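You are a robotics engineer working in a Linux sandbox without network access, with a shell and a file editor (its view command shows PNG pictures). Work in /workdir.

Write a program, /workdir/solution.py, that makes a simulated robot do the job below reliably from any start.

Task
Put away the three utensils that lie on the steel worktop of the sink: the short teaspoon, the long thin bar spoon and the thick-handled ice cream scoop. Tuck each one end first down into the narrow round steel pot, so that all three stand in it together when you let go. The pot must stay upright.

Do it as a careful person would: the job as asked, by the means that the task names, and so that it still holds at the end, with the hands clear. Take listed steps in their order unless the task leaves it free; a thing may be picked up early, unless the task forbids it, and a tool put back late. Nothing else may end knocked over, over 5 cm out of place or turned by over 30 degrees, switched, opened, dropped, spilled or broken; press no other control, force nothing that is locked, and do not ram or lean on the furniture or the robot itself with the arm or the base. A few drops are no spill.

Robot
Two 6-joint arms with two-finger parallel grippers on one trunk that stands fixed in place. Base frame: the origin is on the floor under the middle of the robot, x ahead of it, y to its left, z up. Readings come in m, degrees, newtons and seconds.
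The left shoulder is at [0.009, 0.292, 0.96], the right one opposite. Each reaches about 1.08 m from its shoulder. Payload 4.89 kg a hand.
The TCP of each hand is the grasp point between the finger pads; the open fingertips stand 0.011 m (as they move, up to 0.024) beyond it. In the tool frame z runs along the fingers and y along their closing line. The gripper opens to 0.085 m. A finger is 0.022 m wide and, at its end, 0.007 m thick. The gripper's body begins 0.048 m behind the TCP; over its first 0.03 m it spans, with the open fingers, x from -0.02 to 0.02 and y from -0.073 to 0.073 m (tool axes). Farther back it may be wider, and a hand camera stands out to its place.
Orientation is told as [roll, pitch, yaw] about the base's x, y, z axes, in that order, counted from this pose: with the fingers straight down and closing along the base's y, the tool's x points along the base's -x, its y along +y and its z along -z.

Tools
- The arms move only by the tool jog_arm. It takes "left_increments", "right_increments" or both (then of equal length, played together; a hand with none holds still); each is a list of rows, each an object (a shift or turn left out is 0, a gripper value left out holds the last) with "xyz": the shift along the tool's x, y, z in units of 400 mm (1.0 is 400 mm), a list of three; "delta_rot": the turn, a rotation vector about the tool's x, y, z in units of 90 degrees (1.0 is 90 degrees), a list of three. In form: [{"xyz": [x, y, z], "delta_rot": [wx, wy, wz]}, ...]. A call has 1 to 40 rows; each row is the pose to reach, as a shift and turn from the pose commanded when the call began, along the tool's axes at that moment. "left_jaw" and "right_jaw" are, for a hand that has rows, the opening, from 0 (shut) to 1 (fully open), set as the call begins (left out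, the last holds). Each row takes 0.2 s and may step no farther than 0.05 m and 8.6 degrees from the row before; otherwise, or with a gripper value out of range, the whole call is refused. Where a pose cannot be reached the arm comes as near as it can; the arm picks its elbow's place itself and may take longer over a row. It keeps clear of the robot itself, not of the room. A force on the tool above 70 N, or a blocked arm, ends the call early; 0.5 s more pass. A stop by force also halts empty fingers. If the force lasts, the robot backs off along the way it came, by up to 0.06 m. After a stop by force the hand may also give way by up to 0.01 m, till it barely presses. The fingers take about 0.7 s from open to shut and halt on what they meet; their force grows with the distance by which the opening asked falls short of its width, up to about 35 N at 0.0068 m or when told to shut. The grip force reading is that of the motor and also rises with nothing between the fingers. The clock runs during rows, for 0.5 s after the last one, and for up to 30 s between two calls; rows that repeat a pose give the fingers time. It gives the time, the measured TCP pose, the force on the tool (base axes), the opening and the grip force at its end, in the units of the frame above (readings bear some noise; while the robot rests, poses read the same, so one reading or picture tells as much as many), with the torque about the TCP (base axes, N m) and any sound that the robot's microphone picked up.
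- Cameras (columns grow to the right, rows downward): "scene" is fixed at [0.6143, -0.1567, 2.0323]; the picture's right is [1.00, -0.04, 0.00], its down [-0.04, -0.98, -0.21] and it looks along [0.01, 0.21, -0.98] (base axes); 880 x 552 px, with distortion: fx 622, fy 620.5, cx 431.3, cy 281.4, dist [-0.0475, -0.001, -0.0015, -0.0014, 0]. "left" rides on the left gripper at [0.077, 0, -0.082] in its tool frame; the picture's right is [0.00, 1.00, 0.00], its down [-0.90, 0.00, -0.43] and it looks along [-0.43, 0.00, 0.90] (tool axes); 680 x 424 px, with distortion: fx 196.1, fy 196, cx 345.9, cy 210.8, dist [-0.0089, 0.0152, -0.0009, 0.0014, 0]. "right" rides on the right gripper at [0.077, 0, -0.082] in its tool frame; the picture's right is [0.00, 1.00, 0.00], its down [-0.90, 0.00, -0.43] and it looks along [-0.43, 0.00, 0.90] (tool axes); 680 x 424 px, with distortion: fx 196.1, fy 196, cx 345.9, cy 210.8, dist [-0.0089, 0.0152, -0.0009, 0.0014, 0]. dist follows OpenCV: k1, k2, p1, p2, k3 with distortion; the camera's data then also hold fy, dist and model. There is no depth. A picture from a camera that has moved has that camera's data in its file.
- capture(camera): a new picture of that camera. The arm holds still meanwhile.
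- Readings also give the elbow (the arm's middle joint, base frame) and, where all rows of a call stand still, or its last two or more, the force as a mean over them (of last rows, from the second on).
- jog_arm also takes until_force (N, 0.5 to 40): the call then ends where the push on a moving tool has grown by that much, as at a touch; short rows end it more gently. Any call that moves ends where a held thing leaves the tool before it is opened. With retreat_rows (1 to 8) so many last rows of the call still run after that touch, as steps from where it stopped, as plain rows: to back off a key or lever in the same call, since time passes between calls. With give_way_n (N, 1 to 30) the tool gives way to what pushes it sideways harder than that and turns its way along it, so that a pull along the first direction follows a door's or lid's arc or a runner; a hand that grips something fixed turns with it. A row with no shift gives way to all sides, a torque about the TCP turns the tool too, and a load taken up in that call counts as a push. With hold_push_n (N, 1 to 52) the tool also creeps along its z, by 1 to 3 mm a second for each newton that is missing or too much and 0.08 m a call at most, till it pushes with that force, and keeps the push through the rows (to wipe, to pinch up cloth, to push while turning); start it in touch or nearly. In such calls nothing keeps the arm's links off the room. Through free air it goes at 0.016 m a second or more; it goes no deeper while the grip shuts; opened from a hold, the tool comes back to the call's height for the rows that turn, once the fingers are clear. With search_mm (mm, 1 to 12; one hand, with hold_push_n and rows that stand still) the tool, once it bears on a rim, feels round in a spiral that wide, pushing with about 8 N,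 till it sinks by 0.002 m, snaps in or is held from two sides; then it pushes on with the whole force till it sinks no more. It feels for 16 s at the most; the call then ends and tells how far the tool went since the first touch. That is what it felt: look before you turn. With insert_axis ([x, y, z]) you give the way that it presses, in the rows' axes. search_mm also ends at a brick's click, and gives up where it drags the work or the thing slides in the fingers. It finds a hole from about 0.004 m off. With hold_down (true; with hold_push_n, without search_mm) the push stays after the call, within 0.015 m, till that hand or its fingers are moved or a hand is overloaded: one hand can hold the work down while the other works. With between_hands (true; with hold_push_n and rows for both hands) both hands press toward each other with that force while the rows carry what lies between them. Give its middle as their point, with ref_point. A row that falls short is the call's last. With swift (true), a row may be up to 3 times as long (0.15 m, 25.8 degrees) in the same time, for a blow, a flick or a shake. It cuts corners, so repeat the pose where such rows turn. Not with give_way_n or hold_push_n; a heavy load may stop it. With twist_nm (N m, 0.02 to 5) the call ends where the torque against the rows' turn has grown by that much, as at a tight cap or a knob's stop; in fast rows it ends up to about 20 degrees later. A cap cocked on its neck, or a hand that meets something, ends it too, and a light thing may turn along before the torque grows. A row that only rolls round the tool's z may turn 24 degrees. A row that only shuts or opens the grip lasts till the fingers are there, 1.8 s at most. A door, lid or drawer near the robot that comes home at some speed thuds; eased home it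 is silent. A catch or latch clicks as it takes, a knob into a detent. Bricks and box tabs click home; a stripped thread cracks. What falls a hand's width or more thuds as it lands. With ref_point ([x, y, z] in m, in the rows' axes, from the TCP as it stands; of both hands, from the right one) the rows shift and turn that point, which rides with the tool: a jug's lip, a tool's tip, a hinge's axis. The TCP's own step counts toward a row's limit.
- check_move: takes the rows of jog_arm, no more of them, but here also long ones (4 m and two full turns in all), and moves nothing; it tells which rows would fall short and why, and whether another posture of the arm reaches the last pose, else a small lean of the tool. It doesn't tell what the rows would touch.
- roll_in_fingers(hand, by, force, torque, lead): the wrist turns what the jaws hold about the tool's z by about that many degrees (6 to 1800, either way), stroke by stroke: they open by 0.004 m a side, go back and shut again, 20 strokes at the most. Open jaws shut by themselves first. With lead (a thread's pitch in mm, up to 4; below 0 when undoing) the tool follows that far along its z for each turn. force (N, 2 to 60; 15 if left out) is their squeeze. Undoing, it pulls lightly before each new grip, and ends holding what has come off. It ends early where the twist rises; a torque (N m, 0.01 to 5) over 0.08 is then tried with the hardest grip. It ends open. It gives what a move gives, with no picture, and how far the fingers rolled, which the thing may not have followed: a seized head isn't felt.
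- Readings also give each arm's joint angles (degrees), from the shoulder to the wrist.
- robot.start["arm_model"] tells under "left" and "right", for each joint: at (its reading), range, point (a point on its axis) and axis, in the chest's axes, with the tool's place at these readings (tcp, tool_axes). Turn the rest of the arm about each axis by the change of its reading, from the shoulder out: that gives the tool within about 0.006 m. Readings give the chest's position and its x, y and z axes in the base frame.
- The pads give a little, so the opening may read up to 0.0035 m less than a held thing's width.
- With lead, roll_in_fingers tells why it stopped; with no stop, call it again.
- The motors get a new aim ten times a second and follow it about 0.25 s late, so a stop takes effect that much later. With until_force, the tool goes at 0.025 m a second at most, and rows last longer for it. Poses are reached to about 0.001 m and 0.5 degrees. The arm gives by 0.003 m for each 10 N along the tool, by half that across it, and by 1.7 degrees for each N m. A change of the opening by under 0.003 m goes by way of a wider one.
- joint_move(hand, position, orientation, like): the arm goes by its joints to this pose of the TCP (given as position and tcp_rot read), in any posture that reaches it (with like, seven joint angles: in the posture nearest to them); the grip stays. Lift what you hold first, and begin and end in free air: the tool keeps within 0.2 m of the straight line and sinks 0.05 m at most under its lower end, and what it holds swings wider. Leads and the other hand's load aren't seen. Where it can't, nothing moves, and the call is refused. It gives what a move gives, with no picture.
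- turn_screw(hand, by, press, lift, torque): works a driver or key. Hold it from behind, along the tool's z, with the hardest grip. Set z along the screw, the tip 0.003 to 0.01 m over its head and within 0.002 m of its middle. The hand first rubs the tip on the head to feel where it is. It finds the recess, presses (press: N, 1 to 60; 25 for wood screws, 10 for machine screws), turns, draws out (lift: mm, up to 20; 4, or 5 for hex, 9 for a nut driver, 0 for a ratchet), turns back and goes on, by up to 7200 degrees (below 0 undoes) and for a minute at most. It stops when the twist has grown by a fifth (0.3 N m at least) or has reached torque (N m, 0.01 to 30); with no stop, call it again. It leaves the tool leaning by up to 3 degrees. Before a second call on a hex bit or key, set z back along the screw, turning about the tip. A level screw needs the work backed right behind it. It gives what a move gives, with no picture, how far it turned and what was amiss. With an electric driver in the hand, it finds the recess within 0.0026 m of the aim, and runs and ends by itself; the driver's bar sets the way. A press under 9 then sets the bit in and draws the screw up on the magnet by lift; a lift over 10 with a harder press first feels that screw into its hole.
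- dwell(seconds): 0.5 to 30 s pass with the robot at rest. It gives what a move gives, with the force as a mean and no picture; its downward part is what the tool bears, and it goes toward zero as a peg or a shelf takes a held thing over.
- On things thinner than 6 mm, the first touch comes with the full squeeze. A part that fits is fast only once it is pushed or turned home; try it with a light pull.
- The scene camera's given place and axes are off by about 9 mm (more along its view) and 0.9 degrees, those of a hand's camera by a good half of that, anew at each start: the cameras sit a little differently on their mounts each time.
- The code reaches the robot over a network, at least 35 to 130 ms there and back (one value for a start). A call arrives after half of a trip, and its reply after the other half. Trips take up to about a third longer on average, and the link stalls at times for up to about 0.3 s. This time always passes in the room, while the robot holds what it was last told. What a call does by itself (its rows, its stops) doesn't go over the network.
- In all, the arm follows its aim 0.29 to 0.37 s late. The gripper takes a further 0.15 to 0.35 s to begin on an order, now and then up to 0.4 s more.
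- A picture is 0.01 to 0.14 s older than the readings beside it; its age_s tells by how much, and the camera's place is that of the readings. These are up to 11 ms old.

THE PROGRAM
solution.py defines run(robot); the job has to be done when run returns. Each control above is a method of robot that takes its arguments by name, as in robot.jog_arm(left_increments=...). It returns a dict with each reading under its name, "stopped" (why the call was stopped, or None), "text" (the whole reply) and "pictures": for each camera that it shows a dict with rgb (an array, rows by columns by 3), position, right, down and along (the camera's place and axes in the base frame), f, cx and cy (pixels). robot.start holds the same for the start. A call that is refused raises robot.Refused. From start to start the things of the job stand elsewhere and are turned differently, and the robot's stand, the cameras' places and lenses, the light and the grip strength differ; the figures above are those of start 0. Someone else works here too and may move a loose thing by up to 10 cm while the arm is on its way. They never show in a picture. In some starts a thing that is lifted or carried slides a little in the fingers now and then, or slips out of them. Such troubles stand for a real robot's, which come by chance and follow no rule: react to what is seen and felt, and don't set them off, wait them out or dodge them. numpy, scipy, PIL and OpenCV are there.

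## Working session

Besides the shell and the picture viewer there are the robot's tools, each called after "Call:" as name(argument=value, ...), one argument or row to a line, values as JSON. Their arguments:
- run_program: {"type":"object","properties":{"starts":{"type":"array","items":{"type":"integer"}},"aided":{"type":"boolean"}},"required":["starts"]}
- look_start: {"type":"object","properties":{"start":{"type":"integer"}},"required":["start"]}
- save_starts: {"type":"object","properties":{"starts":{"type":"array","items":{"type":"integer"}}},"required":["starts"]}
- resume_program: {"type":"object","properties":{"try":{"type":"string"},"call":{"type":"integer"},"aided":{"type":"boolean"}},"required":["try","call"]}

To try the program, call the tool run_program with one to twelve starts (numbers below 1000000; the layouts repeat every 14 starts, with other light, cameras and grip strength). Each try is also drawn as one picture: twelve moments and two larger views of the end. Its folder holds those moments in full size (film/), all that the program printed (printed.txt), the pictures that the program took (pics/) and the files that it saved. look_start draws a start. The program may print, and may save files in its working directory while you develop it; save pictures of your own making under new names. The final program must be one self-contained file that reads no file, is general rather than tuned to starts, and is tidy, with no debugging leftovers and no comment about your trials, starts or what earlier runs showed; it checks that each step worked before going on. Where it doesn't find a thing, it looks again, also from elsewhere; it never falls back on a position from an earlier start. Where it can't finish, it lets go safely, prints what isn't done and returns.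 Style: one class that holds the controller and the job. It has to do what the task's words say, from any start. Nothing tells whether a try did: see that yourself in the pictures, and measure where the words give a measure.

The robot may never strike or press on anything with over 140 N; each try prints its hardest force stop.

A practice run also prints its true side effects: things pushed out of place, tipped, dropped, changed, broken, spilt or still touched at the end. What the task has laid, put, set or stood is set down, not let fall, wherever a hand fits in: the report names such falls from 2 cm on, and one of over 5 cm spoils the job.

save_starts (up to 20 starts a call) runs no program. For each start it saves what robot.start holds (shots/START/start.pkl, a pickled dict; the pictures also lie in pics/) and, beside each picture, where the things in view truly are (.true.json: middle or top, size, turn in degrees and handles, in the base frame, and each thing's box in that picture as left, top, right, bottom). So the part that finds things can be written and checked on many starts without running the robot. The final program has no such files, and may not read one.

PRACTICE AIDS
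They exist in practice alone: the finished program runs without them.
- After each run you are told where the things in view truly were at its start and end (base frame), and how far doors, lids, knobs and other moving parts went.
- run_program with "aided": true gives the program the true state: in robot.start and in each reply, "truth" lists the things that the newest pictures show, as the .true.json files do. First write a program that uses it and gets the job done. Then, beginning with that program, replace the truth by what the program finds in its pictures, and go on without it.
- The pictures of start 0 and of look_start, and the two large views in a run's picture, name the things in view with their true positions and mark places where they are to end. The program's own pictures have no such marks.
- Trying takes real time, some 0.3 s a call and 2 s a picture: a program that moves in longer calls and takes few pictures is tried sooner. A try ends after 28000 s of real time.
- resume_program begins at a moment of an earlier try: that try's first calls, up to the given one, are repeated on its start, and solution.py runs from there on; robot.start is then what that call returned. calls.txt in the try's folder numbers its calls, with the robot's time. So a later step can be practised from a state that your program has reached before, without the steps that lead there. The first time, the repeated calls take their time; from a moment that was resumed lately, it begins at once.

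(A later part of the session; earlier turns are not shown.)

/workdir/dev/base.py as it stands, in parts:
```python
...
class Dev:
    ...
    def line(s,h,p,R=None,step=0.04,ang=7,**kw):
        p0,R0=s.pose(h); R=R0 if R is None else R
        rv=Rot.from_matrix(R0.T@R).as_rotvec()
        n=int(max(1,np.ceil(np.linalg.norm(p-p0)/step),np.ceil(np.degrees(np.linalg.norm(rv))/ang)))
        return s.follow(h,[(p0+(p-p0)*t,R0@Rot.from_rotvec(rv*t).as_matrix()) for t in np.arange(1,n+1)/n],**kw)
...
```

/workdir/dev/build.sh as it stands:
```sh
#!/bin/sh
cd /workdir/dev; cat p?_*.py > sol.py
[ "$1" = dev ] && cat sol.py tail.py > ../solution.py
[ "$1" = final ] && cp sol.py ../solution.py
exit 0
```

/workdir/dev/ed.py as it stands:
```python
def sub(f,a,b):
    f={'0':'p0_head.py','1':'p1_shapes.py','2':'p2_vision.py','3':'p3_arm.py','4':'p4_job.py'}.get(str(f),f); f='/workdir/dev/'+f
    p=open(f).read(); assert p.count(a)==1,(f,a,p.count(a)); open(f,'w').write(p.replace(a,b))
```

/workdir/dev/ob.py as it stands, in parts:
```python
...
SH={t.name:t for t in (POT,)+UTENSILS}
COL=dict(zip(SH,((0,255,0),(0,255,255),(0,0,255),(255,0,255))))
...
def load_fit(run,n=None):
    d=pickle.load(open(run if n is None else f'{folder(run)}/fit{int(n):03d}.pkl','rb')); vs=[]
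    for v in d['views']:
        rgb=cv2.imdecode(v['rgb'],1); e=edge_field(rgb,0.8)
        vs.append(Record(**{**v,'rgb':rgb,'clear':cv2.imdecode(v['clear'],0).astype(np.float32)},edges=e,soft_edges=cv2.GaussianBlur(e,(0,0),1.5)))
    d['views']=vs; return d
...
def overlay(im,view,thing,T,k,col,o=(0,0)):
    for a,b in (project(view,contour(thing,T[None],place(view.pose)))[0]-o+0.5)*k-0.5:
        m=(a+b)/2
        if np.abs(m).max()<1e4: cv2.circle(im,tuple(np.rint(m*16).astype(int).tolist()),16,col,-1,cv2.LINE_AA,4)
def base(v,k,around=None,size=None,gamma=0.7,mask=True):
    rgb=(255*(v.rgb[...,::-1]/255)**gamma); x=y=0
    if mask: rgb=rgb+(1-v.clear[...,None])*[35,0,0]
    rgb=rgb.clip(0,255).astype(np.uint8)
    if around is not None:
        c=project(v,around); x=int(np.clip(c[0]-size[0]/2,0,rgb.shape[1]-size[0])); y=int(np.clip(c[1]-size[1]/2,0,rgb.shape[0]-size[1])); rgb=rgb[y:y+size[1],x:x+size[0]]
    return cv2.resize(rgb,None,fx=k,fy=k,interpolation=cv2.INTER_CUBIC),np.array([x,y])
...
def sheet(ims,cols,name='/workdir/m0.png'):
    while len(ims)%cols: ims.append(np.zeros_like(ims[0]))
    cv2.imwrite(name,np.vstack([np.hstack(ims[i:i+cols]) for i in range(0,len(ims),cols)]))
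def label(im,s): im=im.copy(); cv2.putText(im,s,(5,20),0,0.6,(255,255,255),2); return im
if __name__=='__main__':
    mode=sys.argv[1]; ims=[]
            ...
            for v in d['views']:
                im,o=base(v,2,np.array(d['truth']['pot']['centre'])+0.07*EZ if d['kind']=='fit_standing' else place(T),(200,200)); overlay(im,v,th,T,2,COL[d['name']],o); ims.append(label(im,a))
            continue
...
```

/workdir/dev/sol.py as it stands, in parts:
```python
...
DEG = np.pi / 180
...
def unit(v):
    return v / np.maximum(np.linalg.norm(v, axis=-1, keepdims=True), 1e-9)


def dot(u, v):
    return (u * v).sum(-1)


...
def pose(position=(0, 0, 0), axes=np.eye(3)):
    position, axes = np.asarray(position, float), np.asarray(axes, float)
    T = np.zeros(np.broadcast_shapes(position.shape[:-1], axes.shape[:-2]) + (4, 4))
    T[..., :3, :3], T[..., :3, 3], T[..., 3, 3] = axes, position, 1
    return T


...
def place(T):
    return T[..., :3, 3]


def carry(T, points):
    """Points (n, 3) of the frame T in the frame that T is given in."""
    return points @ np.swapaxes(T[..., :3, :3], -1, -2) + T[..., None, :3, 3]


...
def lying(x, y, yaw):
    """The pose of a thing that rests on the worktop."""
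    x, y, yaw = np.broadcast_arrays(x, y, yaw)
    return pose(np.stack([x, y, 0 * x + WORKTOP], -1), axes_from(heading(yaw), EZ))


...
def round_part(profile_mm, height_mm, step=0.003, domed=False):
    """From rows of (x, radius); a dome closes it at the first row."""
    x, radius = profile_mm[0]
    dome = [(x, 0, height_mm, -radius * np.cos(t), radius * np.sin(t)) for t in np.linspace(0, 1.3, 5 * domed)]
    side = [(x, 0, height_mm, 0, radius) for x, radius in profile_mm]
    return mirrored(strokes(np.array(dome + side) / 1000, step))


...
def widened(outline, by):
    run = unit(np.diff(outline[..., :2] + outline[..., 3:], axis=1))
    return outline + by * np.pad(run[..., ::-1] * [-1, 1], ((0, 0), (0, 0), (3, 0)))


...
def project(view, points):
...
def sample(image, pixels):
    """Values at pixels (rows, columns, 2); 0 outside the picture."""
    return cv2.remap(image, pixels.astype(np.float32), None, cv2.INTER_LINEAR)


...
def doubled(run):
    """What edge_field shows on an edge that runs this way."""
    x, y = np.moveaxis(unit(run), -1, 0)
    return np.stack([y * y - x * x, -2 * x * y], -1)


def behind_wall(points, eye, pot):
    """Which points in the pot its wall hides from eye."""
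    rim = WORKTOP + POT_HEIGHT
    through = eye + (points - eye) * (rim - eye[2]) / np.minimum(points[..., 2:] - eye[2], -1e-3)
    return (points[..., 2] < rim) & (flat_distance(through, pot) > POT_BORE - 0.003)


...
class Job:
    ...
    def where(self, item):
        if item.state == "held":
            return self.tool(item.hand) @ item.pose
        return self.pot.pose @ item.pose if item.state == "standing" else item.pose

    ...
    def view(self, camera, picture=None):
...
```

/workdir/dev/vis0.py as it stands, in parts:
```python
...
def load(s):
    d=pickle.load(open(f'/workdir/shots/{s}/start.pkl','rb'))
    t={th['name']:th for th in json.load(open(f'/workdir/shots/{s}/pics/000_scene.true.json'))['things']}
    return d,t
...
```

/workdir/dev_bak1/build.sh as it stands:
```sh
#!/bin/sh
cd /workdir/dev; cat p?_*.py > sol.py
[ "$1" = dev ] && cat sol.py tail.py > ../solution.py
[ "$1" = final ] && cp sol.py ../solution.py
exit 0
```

View /workdir/runs/011_start1/film.png

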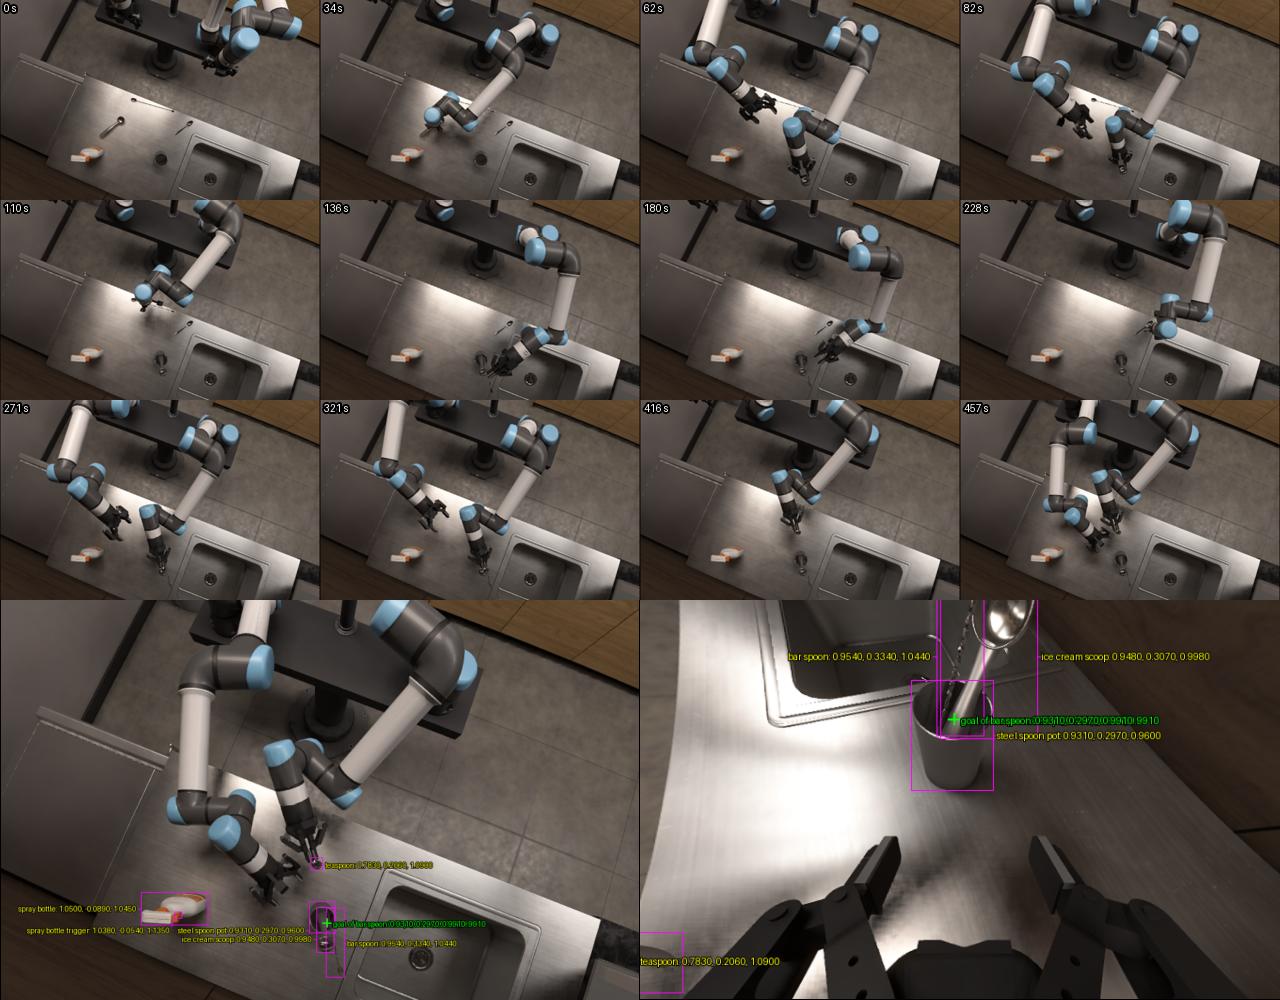

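```bash
cd /workdir/dev; cat > fe.py <<'E'
# evaluate held / standing fits on logs:  fe.py held|standing RUNPREFIX...
from ob import *
import multiprocessing as mp, json, os
cv2.setNumThreads(1)
H={'t':.007,'i':.013,'b':.0035}
T0={t['name']:t for t in json.load(open('/workdir/shots/0/pics/000_scene.true.json'))['things']}
LOCAL={}
for k in SH:
    if k!='pot':
        t=T0[k]; Ti=np.linalg.inv(lying(*t['centre'][:2],t['yaw']*DEG)); LOCAL[k]=carry(Ti,np.array([t['centre'],t['handles'][0]]))
def foot_err(k,T,th):
    c,h=carry(T,LOCAL[k]); L=-SH[k].ends[0,0]
    f=lambda c,h:np.array(c)+L*unit(np.subtract(h,c))
    return (f(c,h)-f(th['centre'],th['handles'][0]))*1000,(c-th['centre'])*1000
def one(f):
    d=load_fit(f); k=d['name']; th=d['truth'].get(k)
    if d['kind']!='fit_'+MODE or not th or k[0] not in os.environ.get('K','ibt'): return None
    a=d['args']
    if MODE=='standing' and len(a)==1: return None
    r=getattr(sol,d['kind'])(d['views'],SH[k],*a); e,c=foot_err(k,r.pose,th)
    out=dict(f=f[14:].replace('_start','.').replace('/fit',':')[:-4],k=k[0],score=r.score,scores=r.scores,e=e,c=c,v=r.values)
    if MODE=='held':
        out['t']=foot_err(k,a[0],th)[0]; pe=(d['views'][0].pot-d['truth']['pot']['centre'])*[1000,1000,0]; out['e']=e-pe; out['t']=out['t']-pe
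    return out
MODE=sys.argv[1]
if __name__=='__main__':
    files=sorted(sum((glob.glob(f'/workdir/runs/{a}*/fit*.pkl') for a in sys.argv[2:]),[]))
    with mp.Pool(2) as p: R=[r for r in p.map(one,files,1) if r]
    I=lambda v:str(np.round(v).astype(int).tolist()).replace(' ','')
    for k in 'ibt':
        r=[x for x in R if x['k']==k]
        if not r: continue
        if os.environ.get('V'):
            for x in r: print(x['f'],k,f"{x['score']:.2f}",x['scores'],'foot',I(x['e']),*(('taken',I(x['t']),I(x['v']*[1000,1000,1000,57.3,57.3,57.3])) if MODE=='held' else ('centre',I(x['c']),I(x['v']*[57.3,57.3,57.3,1000,1000,1000]))))
        g=lambda n:np.array([x[n] for x in r]); P=lambda v:np.percentile(v,[0,10,50,90,100])
        print(k,len(r),'score',P(g('score')),'foot xy',P(np.linalg.norm(g('e')[:,:2],axis=1))[2:],'z',P(np.abs(g('e')[:,2]))[2:],*(('taken xy',P(np.linalg.norm(g('t')[:,:2],axis=1))[2:]) if MODE=='held' else ('centre',P(np.linalg.norm(g('c'),axis=1))[2:])))
E
time V=1 python fe.py held 010 011
```

```text
010.2:000 i 0.54 [0.35 0.68] foot [3,-3,0] taken [-1,-4,1] [0,1,2,1,0,0]
010.2:001 i 0.57 [0.42 0.68] foot [2,-1,-3] taken [-1,-2,1] [-2,1,4,0,0,-3]
010.5:000 i 0.50 [0.31 0.65] foot [3,-1,-1] taken [0,-1,1] [-1,0,2,1,0,-2]
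010.5:001 i 0.51 [0.41 0.58] foot [0,-1,-2] taken [0,-2,0] [-2,0,3,-1,0,-3]
011.0:000 i 0.65 [0.48 0.71] foot [2,-4,-1] taken [-21,9,3] [5,1,4,11,0,2]
011.0:001 i 0.69 [0.56 0.71] foot [1,-1,0] taken [-21,8,8] [5,0,2,11,0,2]
011.1:000 i 0.48 [0.19 0.64] foot [-1,3,0] taken [-4,1,0] [1,0,1,1,0,0]
011.1:001 i 0.60 [0.4  0.64] foot [1,0,-2] taken [-3,0,0] [0,1,2,1,-1,3]
011.1:002 i 0.65 [0.47 0.68] foot [-1,-1,-1] taken [-3,0,1] [0,1,2,0,0,1]
011.12:000 i 0.46 [0.21 0.62] foot [10,5,-4] taken [-9,-4,3] [-1,0,5,-9,0,-9]
011.12:001 i 0.57 [0.55 0.54] foot [2,-2,0] taken [-10,-4,3] [-2,-2,3,-5,-1,-4]
011.12:002 i 0.55 [0.53 0.52] foot [1,-2,1] taken [-10,-4,4] [-2,-1,2,-5,-1,-4]
011.3:000 i 0.59 [0.42 0.68] foot [0,-1,-1] taken [-4,0,1] [-1,0,3,1,0,5]
011.3:001 i 0.62 [0.46 0.68] foot [1,-2,-1] taken [-5,-1,2] [0,0,2,2,0,0]
i 14 score [0.46 0.48 0.57 0.65 0.69] foot xy [ 2.26  4.32 11.51] z [1.04 2.39 4.09] taken xy [ 4.14 18.97 22.72]
010.2:004 b 0.52 [0.47 0.49] foot [2,4,1] taken [0,0,1] [1,0,-1,2,1,0]
010.2:005 b 0.52 [0.4  0.52] foot [-7,-5,1] taken [-1,-3,2] [0,0,1,-2,0,-2]
010.2:006 b 0.47 [0.37 0.47] foot [-2,0,2] taken [0,-1,2] [1,0,-1,0,0,1]
010.5:004 b 0.46 [0.39 0.46] foot [3,2,1] taken [2,1,3] [2,0,0,-1,0,0]
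010.5:005 b 0.50 [0.53 0.42] foot [3,2,0] taken [2,1,3] [2,0,-1,-1,0,0]
011.0:003 b 0.45 [0.26 0.54] foot [4,-2,0] taken [-6,-8,3] [2,0,4,-3,0,-10]
011.0:004 b 0.45 [0.27 0.58] foot [3,-2,7] taken [-7,-8,4] [-4,0,6,-2,0,1]
011.1:004 b 0.54 [0.52 0.49] foot [3,-1,-1] taken [4,0,5] [6,0,-2,-1,0,-4]
011.1:005 b 0.51 [0.48 0.49] foot [4,0,7] taken [2,1,4] [-3,0,-1,-1,0,-4]
011.1:006 b 0.54 [0.53 0.48] foot [4,-5,-4] taken [4,-2,4] [9,0,-1,-1,0,-3]
011.1:007 b 0.52 [0.51 0.47] foot [6,-1,6] taken [4,-1,4] [-3,0,-2,-1,0,-2]
011.1:008 b 0.50 [0.49 0.45] foot [5,-1,6] taken [4,-1,4] [-1,0,-2,-1,0,3]
011.12:004 b 0.43 [0.44 0.35] foot [0,2,-1] taken [-5,-10,5] [5,0,0,-4,0,6]
011.12:005 b 0.35 [0.35 0.31] foot [10,7,5] taken [-3,-14,5] [-4,0,1,-7,0,2]
011.12:006 b 0.29 [0.23 0.32] foot [-2,-10,4] taken [-3,-13,7] [1,0,-1,-1,0,-1]
011.12:007 b 0.44 [0.46 0.35] foot [5,3,1] taken [-3,-13,6] [1,0,2,-5,0,2]
011.12:008 b 0.50 [0.55 0.35] foot [3,1,2] taken [-3,-14,6] [0,0,1,-4,0,19]
011.3:003 b 0.35 [0.3  0.41] foot [4,-5,1] taken [6,-3,4] [3,1,-2,0,0,3]
011.3:004 b 0.47 [0.45 0.45] foot [2,-2,0] taken [5,-2,5] [6,1,-2,0,0,5]
b 19 score [0.29 0.35 0.47 0.53 0.54] foot xy [ 4.49  9.21 12.51] z [1.46 6.24 6.82] taken xy [ 4.92 13.8  14.31]
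010.2:011 t 0.43 [0.46 0.34] foot [-1,0,-1] taken [0,1,-2] [0,1,-1,0,0,4]
010.2:012 t 0.46 [0.49 0.36] foot [-1,-4,2] taken [1,-3,1] [0,1,0,-2,0,0]
010.2:025 t 0.48 [0.34 0.52] foot [0,-3,-1] taken [1,-3,-1] [0,0,0,-1,0,-7]
010.2:026 t 0.51 [0.45 0.47] foot [-2,-3,-1] taken [-1,-2,-1] [-1,1,1,-1,0,2]
010.5:010 t 0.48 [0.4  0.48] foot [3,5,-1] taken [0,-2,1] [-2,-1,1,-4,0,-38]
010.5:011 t 0.53 [0.47 0.51] foot [-1,-3,-1] taken [-1,-1,0] [3,-1,-1,0,0,-4]
010.5:012 t 0.45 [0.34 0.49] foot [1,-4,-3] taken [0,-2,0] [4,-1,1,0,0,0]
011.0:007 t 0.46 [0.52 0.31] foot [1,2,1] taken [3,-1,0] [0,-1,3,5,0,2]
011.0:008 t 0.52 [0.56 0.4 ] foot [1,2,0] taken [3,-1,0] [1,-1,2,4,0,0]
011.1:011 t 0.50 [0.21 0.57] foot [-4,-5,0] taken [-3,-3,0] [0,0,-2,0,0,3]
011.1:012 t 0.50 [0.2  0.54] foot [1,0,1] taken [2,1,0] [1,0,-1,-1,0,0]
011.1:013 t 0.53 [0.16 0.57] foot [2,2,0] taken [3,4,0] [0,0,-2,0,0,5]
011.1:016 t 0.59 [0.13 0.73] foot [1,1,1] taken [2,3,-1] [1,0,-1,-1,0,6]
011.1:017 t 0.62 [0.17 0.76] foot [1,3,0] taken [2,3,-1] [1,0,-1,-1,0,-10]
011.1:018 t 0.65 [0.27 0.75] foot [0,2,0] taken [2,3,-1] [1,0,-2,-1,0,-7]
011.1:019 t 0.50 [0.08 0.67] foot [48,-37,0] taken [49,-36,-1] [0,0,-1,-1,0,-2]
011.12:011 t 0.50 [0.57 0.3 ] foot [-1,3,-2] taken [3,5,-3] [-1,0,3,-6,0,7]
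011.12:012 t 0.51 [0.5  0.42] foot [1,2,-1] taken [5,3,-2] [0,0,2,-5,0,-4]
011.3:007 t 0.68 [0.62 0.6 ] foot [2,0,-2] taken [0,1,-1] [0,0,1,1,0,-2]
011.3:008 t 0.57 [0.39 0.6 ] foot [2,5,0] taken [2,6,0] [0,0,1,0,0,1]
t 20 score [0.43 0.46 0.51 0.63 0.68] foot xy [ 3.15  5.65 60.11] z [0.87 2.   3.15] taken xy [ 3.26  6.05 60.62]
real	0m27.262s
user	0m50.743s
sys	0m2.726s
```

```bash
cd /workdir/dev; cat > t21.py <<'E'
from ob import *
ims=[]
for a in sys.argv[1:]:
    run,n=a.split(':'); d=load_fit(run,n); T=d['result']['pose']; th=SH[d['name']]
    for v,size,k in zip(d['views'],((200,280),(130,420)),(3,2)):
        im,o=base(v,k,carry(T,th.ends).mean(0) if k==3 else place(v.pose)+v.pose[:3,2],size,mask=False); im2=im.copy(); overlay(im2,v,th,T,k,COL[d['name']],o); ims.append(label(cv2.addWeighted(im,0.5,im2,0.5,0),a))
cv2.imwrite('/workdir/m0.png',np.hstack(ims))
E
python t21.py 11.12:5 11.12:6
```

```text
(no output)
```

View /workdir/m0.png

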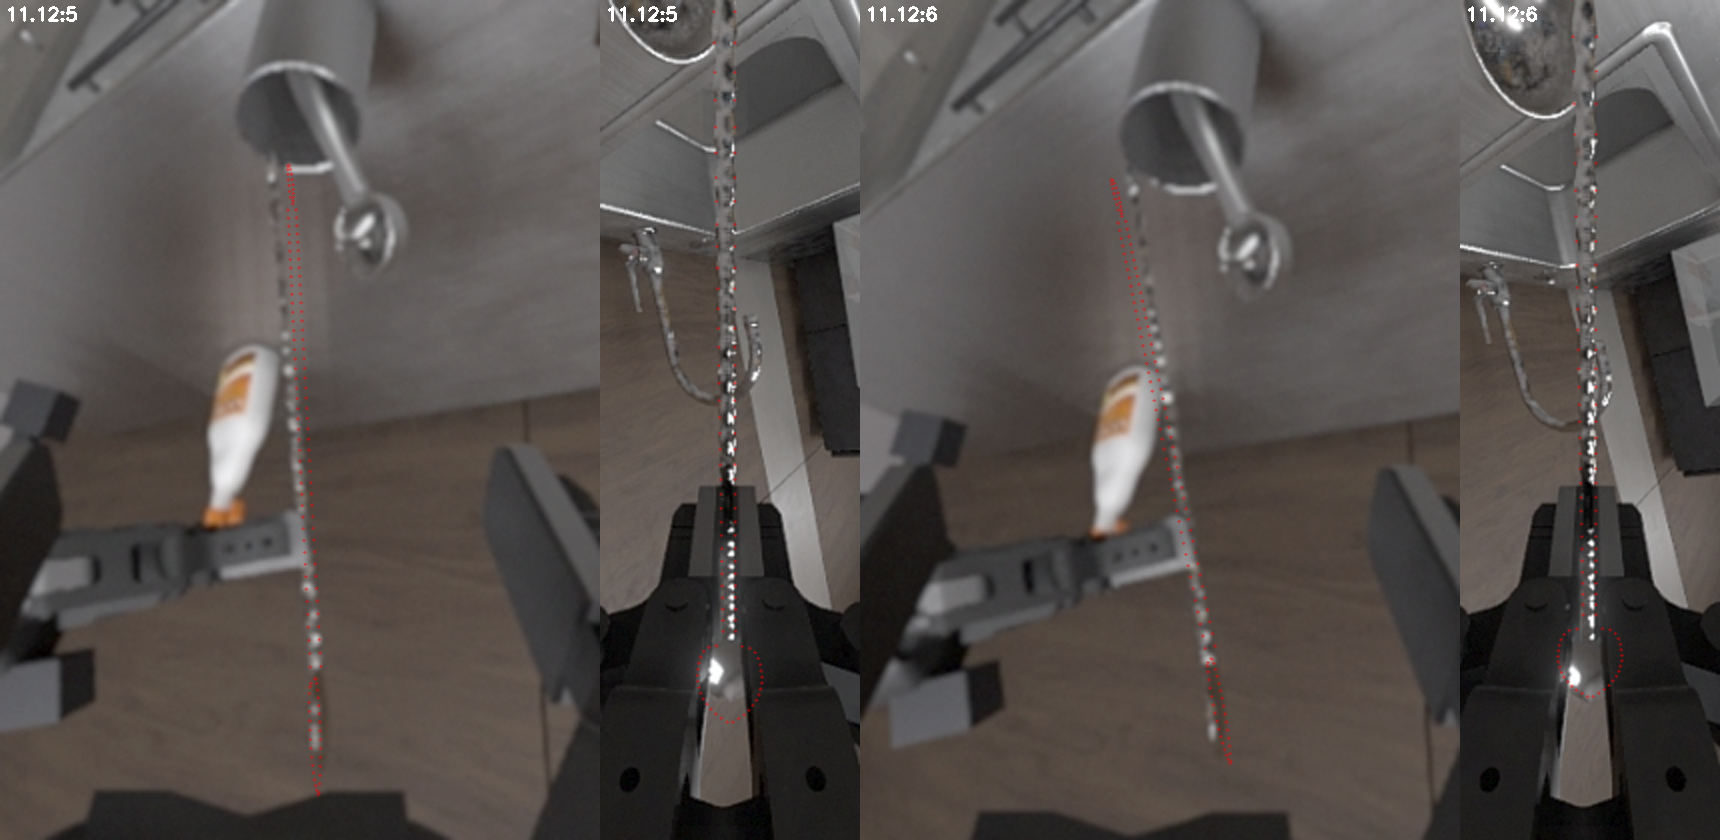

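```bash
cd /workdir/dev; cat > t22.py <<'E'
from ob import *
import matplotlib; matplotlib.use('Agg'); import matplotlib.pyplot as plt
E
python t22.py 2>&1 | tail -1; cat > t22.py <<'E'
from ob import *
ims=[]
for a in sys.argv[1:]:
    run,n,vi=a.split(':'); d=load_fit(run,n); v=d['views'][int(vi)]; t=d['truth']['bar spoon']; c=np.array(t['centre']); ax=unit(c-t['handles'][0])
    P=project(v,c+np.linspace(-0.12,0.10,400)[:,None]*ax); ok=(P>12).all(1)&(P<[668,412]).all(1)&(sample(v.clear,P[None])[0]>0.9)
    pts=c+np.linspace(-0.12,0.10,400)[:,None]*ax
    if v.pot is not None: ok&=~behind_wall(pts,place(v.pose),v.pot)
    run_=unit(np.gradient(P,axis=0)); nrm=run_[:,::-1]*[1,-1]; off=np.arange(-16,16.1,0.5)
    G=(P[:,None]+off[None,:,None]*nrm[:,None])[ok]
    E=sample(v.edges,G); ed=dot(E,doubled(run_[ok])[:,None]); mag=np.linalg.norm(E,axis=-1)
    light=np.log(v.rgb.astype(np.float32).mean(-1)+20); dog=cv2.GaussianBlur(light,(0,0),0.9)-cv2.GaussianBlur(light,(0,0),2.2); e=dog**2
    blob=e/(0.5*e+0.7*cv2.GaussianBlur(e,(0,0),4)+0.012**2); bl=sample(blob,G)
    im=np.full((420,330,3),255,np.uint8); im[:150,:325]=cv2.resize(sample(v.rgb,G)[...,::-1],(325,150),interpolation=cv2.INTER_AREA)
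    for y,col in((ed.mean(0),(0,0,255)),(mag.mean(0),(0,160,0)),((mag-ed).mean(0),(255,0,0)),(bl.mean(0),(0,0,0))):
        cv2.polylines(im,[np.stack([np.arange(len(off))*5+2,390-y*200],1).astype(np.int32)],False,col,1,cv2.LINE_AA)
    for y in (0,0.5,1): cv2.line(im,(0,int(390-y*200)),(330,int(390-y*200)),(200,200,200))
    ims.append(label(im,a))
sheet(ims,5)
E
python t22.py 11.12:5:0 11.12:6:0 11.0:4:0 10.2:5:0 11.1:5:0 11.12:5:1 11.0:4:1 11.1:21:0 11.1:21:1 11.1:21:2 10.5:9:1 11.3:10:0 11.3:10:1 11.1:10:0 11.0:6:0
```

```text
ModuleNotFoundError: No module named 'matplotlib'
```

View /workdir/m0.png

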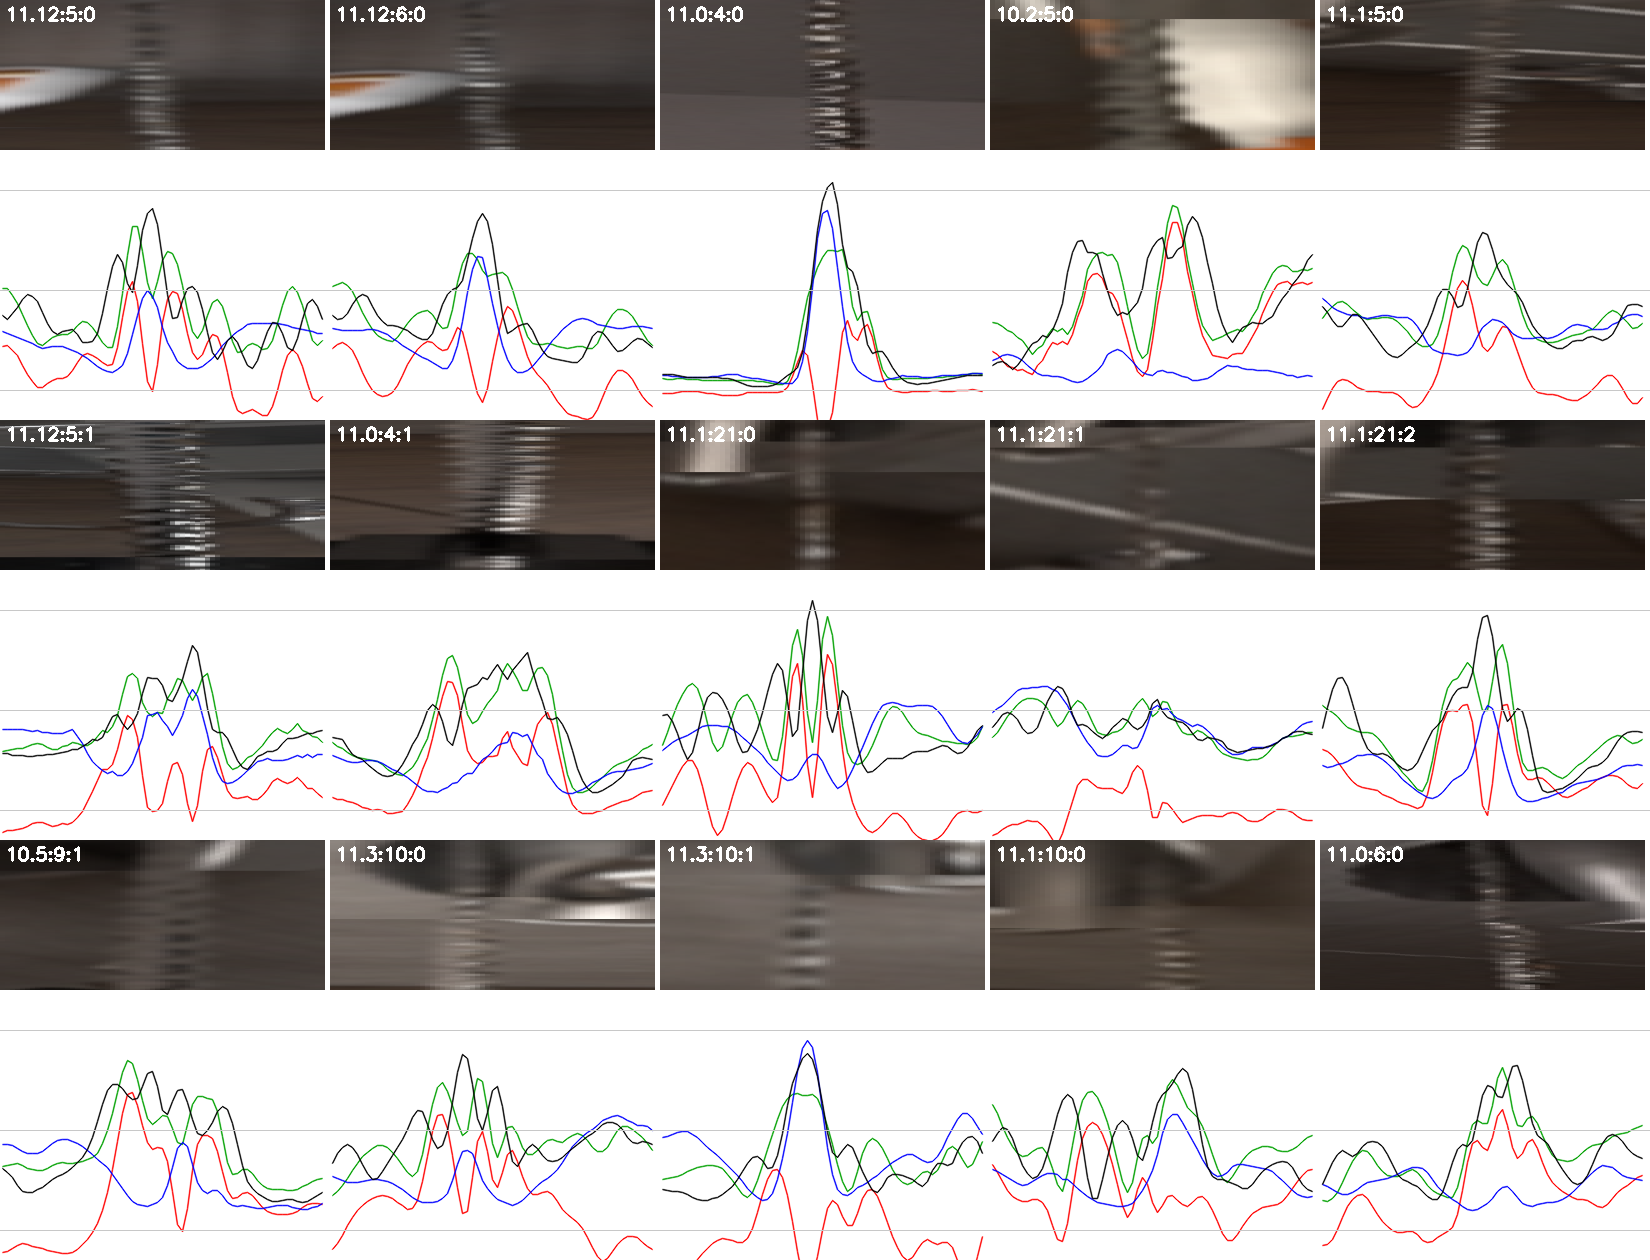

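```bash
cd /workdir/dev; python - <<'E'
from ed import sub
sub(1,'''    """An outline in parts that are judged one by one, with a halo where no such edges should run."""
''','''    """An outline in parts that are judged one by one, with a halo where no such edges should run.

    Strokes on the axis stand for a twisted rod, which glitters.
    """
''')
sub(1,'''    thing.halo = Record(outline=np.concatenate([widened(thing.outline, by) for by in halo]),
                        weights=thing.weights, part=np.tile(thing.part, len(halo)))
''','''    thing.twisted = ~thing.outline[..., [1, 4]].any((1, 2))
    thing.halo = Record(outline=np.concatenate([widened(thing.outline, by) for by in halo]), weights=thing.weights,
                        part=np.tile(thing.part, len(halo)), twisted=np.tile(thing.twisted, len(halo)))
''')
sub(1,'''                      (-122, 2.5, 3.5)])], (1.5, 2, 0.7)),''','''                      (-122, 2.5, 3.5)]),
           round_part([(-120, 0), (103, 0)], 3.5, step=0.005)], (1.5, 2, 0.7, 0)),''')
sub(2,'''def edge_field(rgb, blur):
    """Per pixel the edge's doubled angle as a vector, long on a crisp edge of any contrast."""
    light = cv2.GaussianBlur(np.log(rgb.astype(np.float32).mean(-1) + 20), (0, 0), blur)
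    gx, gy = (cv2.Scharr(light, -1, dx, 1 - dx, scale=1 / 32) for dx in (1, 0))
    energy = gx * gx + gy * gy
    scale = 0.5 * energy + 0.7 * cv2.GaussianBlur(energy, (0, 0), 2.5 * blur) + (0.014 / blur) ** 2
    return np.dstack([gx * gx - gy * gy, 2 * gx * gy]) / scale[..., None]
''','''def blurred(image, blur):
    return cv2.GaussianBlur(image, (0, 0), blur)


def edge_field(rgb, blur):
    """Per pixel the edge's doubled angle as a vector, long on a crisp edge of any contrast, and how it glitters."""
    light = blurred(np.log(rgb.astype(np.float32).mean(-1) + 20), blur)
    gx, gy = (cv2.Scharr(light, -1, dx, 1 - dx, scale=1 / 32) for dx in (1, 0))
    energy, spots = gx * gx + gy * gy, (light - blurred(light, 2.5 * blur)) ** 2
    scale = 0.5 * energy + 0.7 * blurred(energy, 2.5 * blur) + (0.014 / blur) ** 2
    glitter = spots / (0.5 * spots + 0.7 * blurred(spots, 5 * blur) + 0.014 ** 2) + energy / scale - 0.6
    return np.dstack([(gx * gx - gy * gy) / scale, 2 * gx * gy / scale, glitter])
''')
sub(2,"soft_edges=cv2.GaussianBlur(edges, (0, 0), 1.5))","soft_edges=blurred(edges, 1.5))")
sub(2,'''    found = dot(sample(view.soft_edges if soft else view.edges, middle), doubled(run))
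''','''    field = sample(view.soft_edges if soft else view.edges, middle)
    found = dot(field[..., :2], doubled(run))
    found = np.where(thing.twisted, 0.75 * (field[..., 2] - found), found)
''')
sub(2,'''    field = edge_field(sample(view.rgb, pixels), 1.1) * clear[..., None]
    field = cv2.GaussianBlur(field, (0, 0), 1.3)[::2, ::2]
''','''    field = blurred(edge_field(sample(view.rgb, pixels), 1.1)[..., :2] * clear[..., None], 1.3)[::2, ::2]
''')
sub(2,"cv2.GaussianBlur(field, (0, 0), 7)","blurred(field, 7)")
E
./build.sh dev; time K=b V=1 python fe.py held 010 011;  V=1 python fe.py standing 011
```

```text
010.2:004 b 0.45 [0.35 0.48] foot [5,7,1] taken [0,0,1] [1,0,1,2,0,-2]
010.2:005 b 0.43 [0.29 0.46] foot [-3,-2,1] taken [-1,-3,2] [1,0,0,0,1,-4]
010.2:006 b 0.44 [0.28 0.49] foot [-1,1,2] taken [0,-1,2] [1,0,-1,0,1,-3]
010.5:004 b 0.52 [0.44 0.56] foot [3,3,3] taken [2,1,3] [0,0,0,-1,0,4]
010.5:005 b 0.57 [0.49 0.6 ] foot [2,3,5] taken [2,1,3] [-4,0,0,0,1,-1]
011.0:003 b 0.59 [0.65 0.51] foot [6,-3,8] taken [-6,-8,3] [-5,0,-1,-4,0,-2]
011.0:004 b 0.61 [0.67 0.51] foot [2,0,2] taken [-7,-8,4] [2,0,5,-2,0,-2]
011.1:004 b 0.61 [0.49 0.75] foot [4,0,6] taken [4,0,5] [-2,0,-2,-1,0,3]
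011.1:005 b 0.64 [0.51 0.79] foot [7,2,20] taken [2,1,4] [-17,0,-2,-1,0,-4]
011.1:006 b 0.66 [0.54 0.81] foot [8,-2,16] taken [4,-2,4] [-12,0,-2,-1,0,-5]
011.1:007 b 0.64 [0.52 0.8 ] foot [4,-2,1] taken [4,-1,4] [3,0,-2,-1,0,-2]
011.1:008 b 0.62 [0.52 0.75] foot [4,-1,6] taken [4,-1,4] [-2,0,-2,-1,0,3]
011.12:004 b 0.50 [0.57 0.39] foot [1,2,4] taken [-5,-10,5] [-1,0,0,-4,0,4]
011.12:005 b 0.54 [0.6  0.42] foot [7,-1,12] taken [-3,-14,5] [-10,0,-1,-4,0,-5]
011.12:006 b 0.51 [0.54 0.42] foot [2,1,8] taken [-3,-13,7] [-4,1,0,-4,1,-11]
011.12:007 b 0.53 [0.55 0.46] foot [3,3,3] taken [-3,-13,6] [0,2,1,-5,0,6]
011.12:008 b 0.57 [0.62 0.45] foot [0,-1,-2] taken [-3,-14,6] [5,1,2,-4,0,-10]
011.3:003 b 0.56 [0.58 0.5 ] foot [3,-4,-3] taken [6,-3,4] [8,0,-2,0,0,-13]
011.3:004 b 0.62 [0.65 0.52] foot [2,-2,0] taken [5,-2,5] [6,0,-2,0,0,5]
b 19 score [0.43 0.44 0.57 0.64 0.66] foot xy [4.31 7.5  8.8 ] z [ 3.46 12.69 20.1 ] taken xy [ 4.92 13.8  14.31]
011.0:002 i 0.67 [0.73 0.47] foot [2,2,-1] centre [-2,2,1] [331,-15,184,-1,4,1]
011.0:005 i 0.60 [0.61 0.49] foot [7,2,-2] centre [-2,2,2] [329,-24,191,3,5,-1]
011.0:009 i 0.59 [0.49 0.58] foot [1,4,1] centre [-5,1,3] [328,-20,193,0,4,3]
011.1:003 i 0.62 [0.67 0.46] foot [-6,-2,3] centre [-2,-2,1] [27,0,356,-5,-1,4]
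011.1:009 i 0.56 [0.43 0.59] foot [1,5,-2] centre [-3,0,2] [31,-4,174,-1,5,0]
011.1:014 i 0.63 [0.63 0.51] foot [0,4,-2] centre [-1,-3,0] [25,-5,-7,2,-1,0]
011.1:020 i 0.71 [0.42 0.42 0.78] foot [0,18,-4] centre [-8,1,3] [44,-61,163,2,7,-2]
011.1:022 i 0.64 [0.43 0.42 0.65 0.54] foot [2,3,-3] centre [-1,-2,0] [27,0,4,3,0,-1]
011.1:024 i 0.62 [0.44 0.41 0.66 0.55 0.33] foot [1,2,-3] centre [-1,-3,0] [26,2,4,2,1,-1]
011.1:026 i 0.60 [0.39 0.35 0.67 0.52 0.34 0.49] foot [4,11,-4] centre [-1,-3,2] [24,-19,218,8,2,-2]
011.12:003 i 0.66 [0.6  0.65] foot [3,1,-4] centre [-4,-3,1] [20,-5,188,4,4,-2]
011.12:009 i 0.60 [0.51 0.58] foot [2,3,-3] centre [-3,-3,1] [17,-9,195,2,5,-2]
011.12:013 i 0.59 [0.59 0.49] foot [0,-1,1] centre [-1,-1,1] [22,-9,2,-2,0,2]
011.3:002 i 0.66 [0.66 0.58] foot [2,2,-1] centre [-5,0,2] [339,8,203,3,3,0]
011.3:005 i 0.59 [0.5  0.59] foot [4,1,0] centre [-3,0,3] [339,9,195,1,5,1]
011.3:009 i 0.46 [0.46 0.34] foot [2,-2,-3] centre [-7,0,2] [346,3,182,2,8,-2]
011.3:012 i 0.47 [0.5  0.24 0.46] foot [2,3,1] centre [-3,-1,4] [340,0,207,2,4,2]
011.3:015 i 0.49 [0.43 0.37 0.45 0.38] foot [2,2,-1] centre [-8,1,4] [343,0,178,1,9,0]
011.3:018 i 0.51 [0.44 0.39 0.47 0.4  0.4 ] foot [4,1,-2] centre [-7,1,3] [344,-1,176,3,9,-1]
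i 19 score [0.46 0.48 0.6  0.67 0.71] foot xy [ 3.73  8.44 18.25] z [1.82 3.65 3.95] centre [3.87 7.74 8.48]
011.0:006 b 0.64 [0.67 0.57] foot [0,-1,0] centre [0,2,1] [283,66,85,0,3,2]
011.0:010 b 0.63 [0.46 0.72] foot [1,-3,1] centre [0,0,3] [287,64,82,4,1,2]
011.1:010 b 0.49 [0.46 0.49] foot [5,-1,2] centre [0,2,3] [74,-81,282,2,3,1]
011.1:015 b 0.37 [0.37 0.35] foot [4,-2,7] centre [2,1,7] [71,-86,257,4,1,6]
011.1:021 b 0.43 [0.44 0.2  0.56] foot [-3,-1,7] centre [-1,-3,7] [75,-83,121,2,5,5]
011.1:023 b 0.36 [0.36 0.19 0.49 0.28] foot [5,-1,6] centre [0,-1,8] [73,-88,279,4,3,5]
011.1:025 b 0.37 [0.35 0.2  0.47 0.29 0.38] foot [5,0,6] centre [0,-1,7] [72,-90,279,4,2,5]
011.1:027 b 0.37 [0.24 0.16 0.49 0.26 0.4  0.47] foot [3,6,11] centre [4,1,12] [72,-93,68,5,1,10]
011.12:010 b 0.52 [0.53 0.47] foot [1,-4,4] centre [3,0,2] [339,77,244,2,0,2]
011.12:014 b 0.58 [0.57 0.55] foot [0,3,5] centre [2,-1,5] [335,79,171,1,2,4]
011.3:006 b 0.57 [0.49 0.59] foot [5,-4,0] centre [3,-2,1] [306,90,86,2,1,1]
011.3:010 b 0.53 [0.55 0.45] foot [2,-1,-2] centre [-1,-4,-1] [307,88,172,5,2,-3]
011.3:013 b 0.53 [0.52 0.49 0.49] foot [4,-4,-1] centre [0,-2,1] [307,88,82,3,2,-1]
011.3:016 b 0.49 [0.51 0.46 0.46 0.37] foot [3,-4,-1] centre [0,-2,1] [306,88,83,2,2,0]
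011.3:019 b 0.48 [0.54 0.46 0.47 0.39 0.25] foot [1,-2,1] centre [-1,-2,1] [305,85,82,1,4,1]
b 15 score [0.36 0.37 0.49 0.61 0.64] foot xy [4.46 6.01 6.74] z [ 1.94  7.17 10.61] centre [ 3.83  7.63 12.25]
011.0:011 t 0.38 [0.04 0.41] foot [8,4,-19] centre [1,11,-14] [240,44,146,0,-2,6]
011.12:015 t 0.43 [0.45 0.22] foot [3,17,-12] centre [-4,13,-8] [80,-88,50,3,4,11]
011.3:011 t 0.32 [0.31 0.02] foot [-19,-33,-2] centre [-3,-18,-4] [319,25,123,-1,3,0]
011.3:014 t 0.32 [ 0.28 -0.07  0.29] foot [-2,-6,6] centre [9,-3,3] [-4,-52,257,1,3,6]
011.3:017 t 0.30 [ 0.3   0.05 -0.01  0.02] foot [-19,-32,-1] centre [-2,-17,-4] [321,25,122,-1,2,0]
011.3:020 t 0.36 [0.31 0.   0.18 0.02 0.  ] foot [-11,-44,1] centre [-2,-28,3] [299,93,322,2,3,2]
t 6 score [0.3  0.31 0.34 0.41 0.43] foot xy [27.2  41.68 45.58] z [ 3.78 15.78 19.45] centre [17.6  23.42 28.16]
real	0m24.432s
user	0m42.182s
sys	0m4.840s
```

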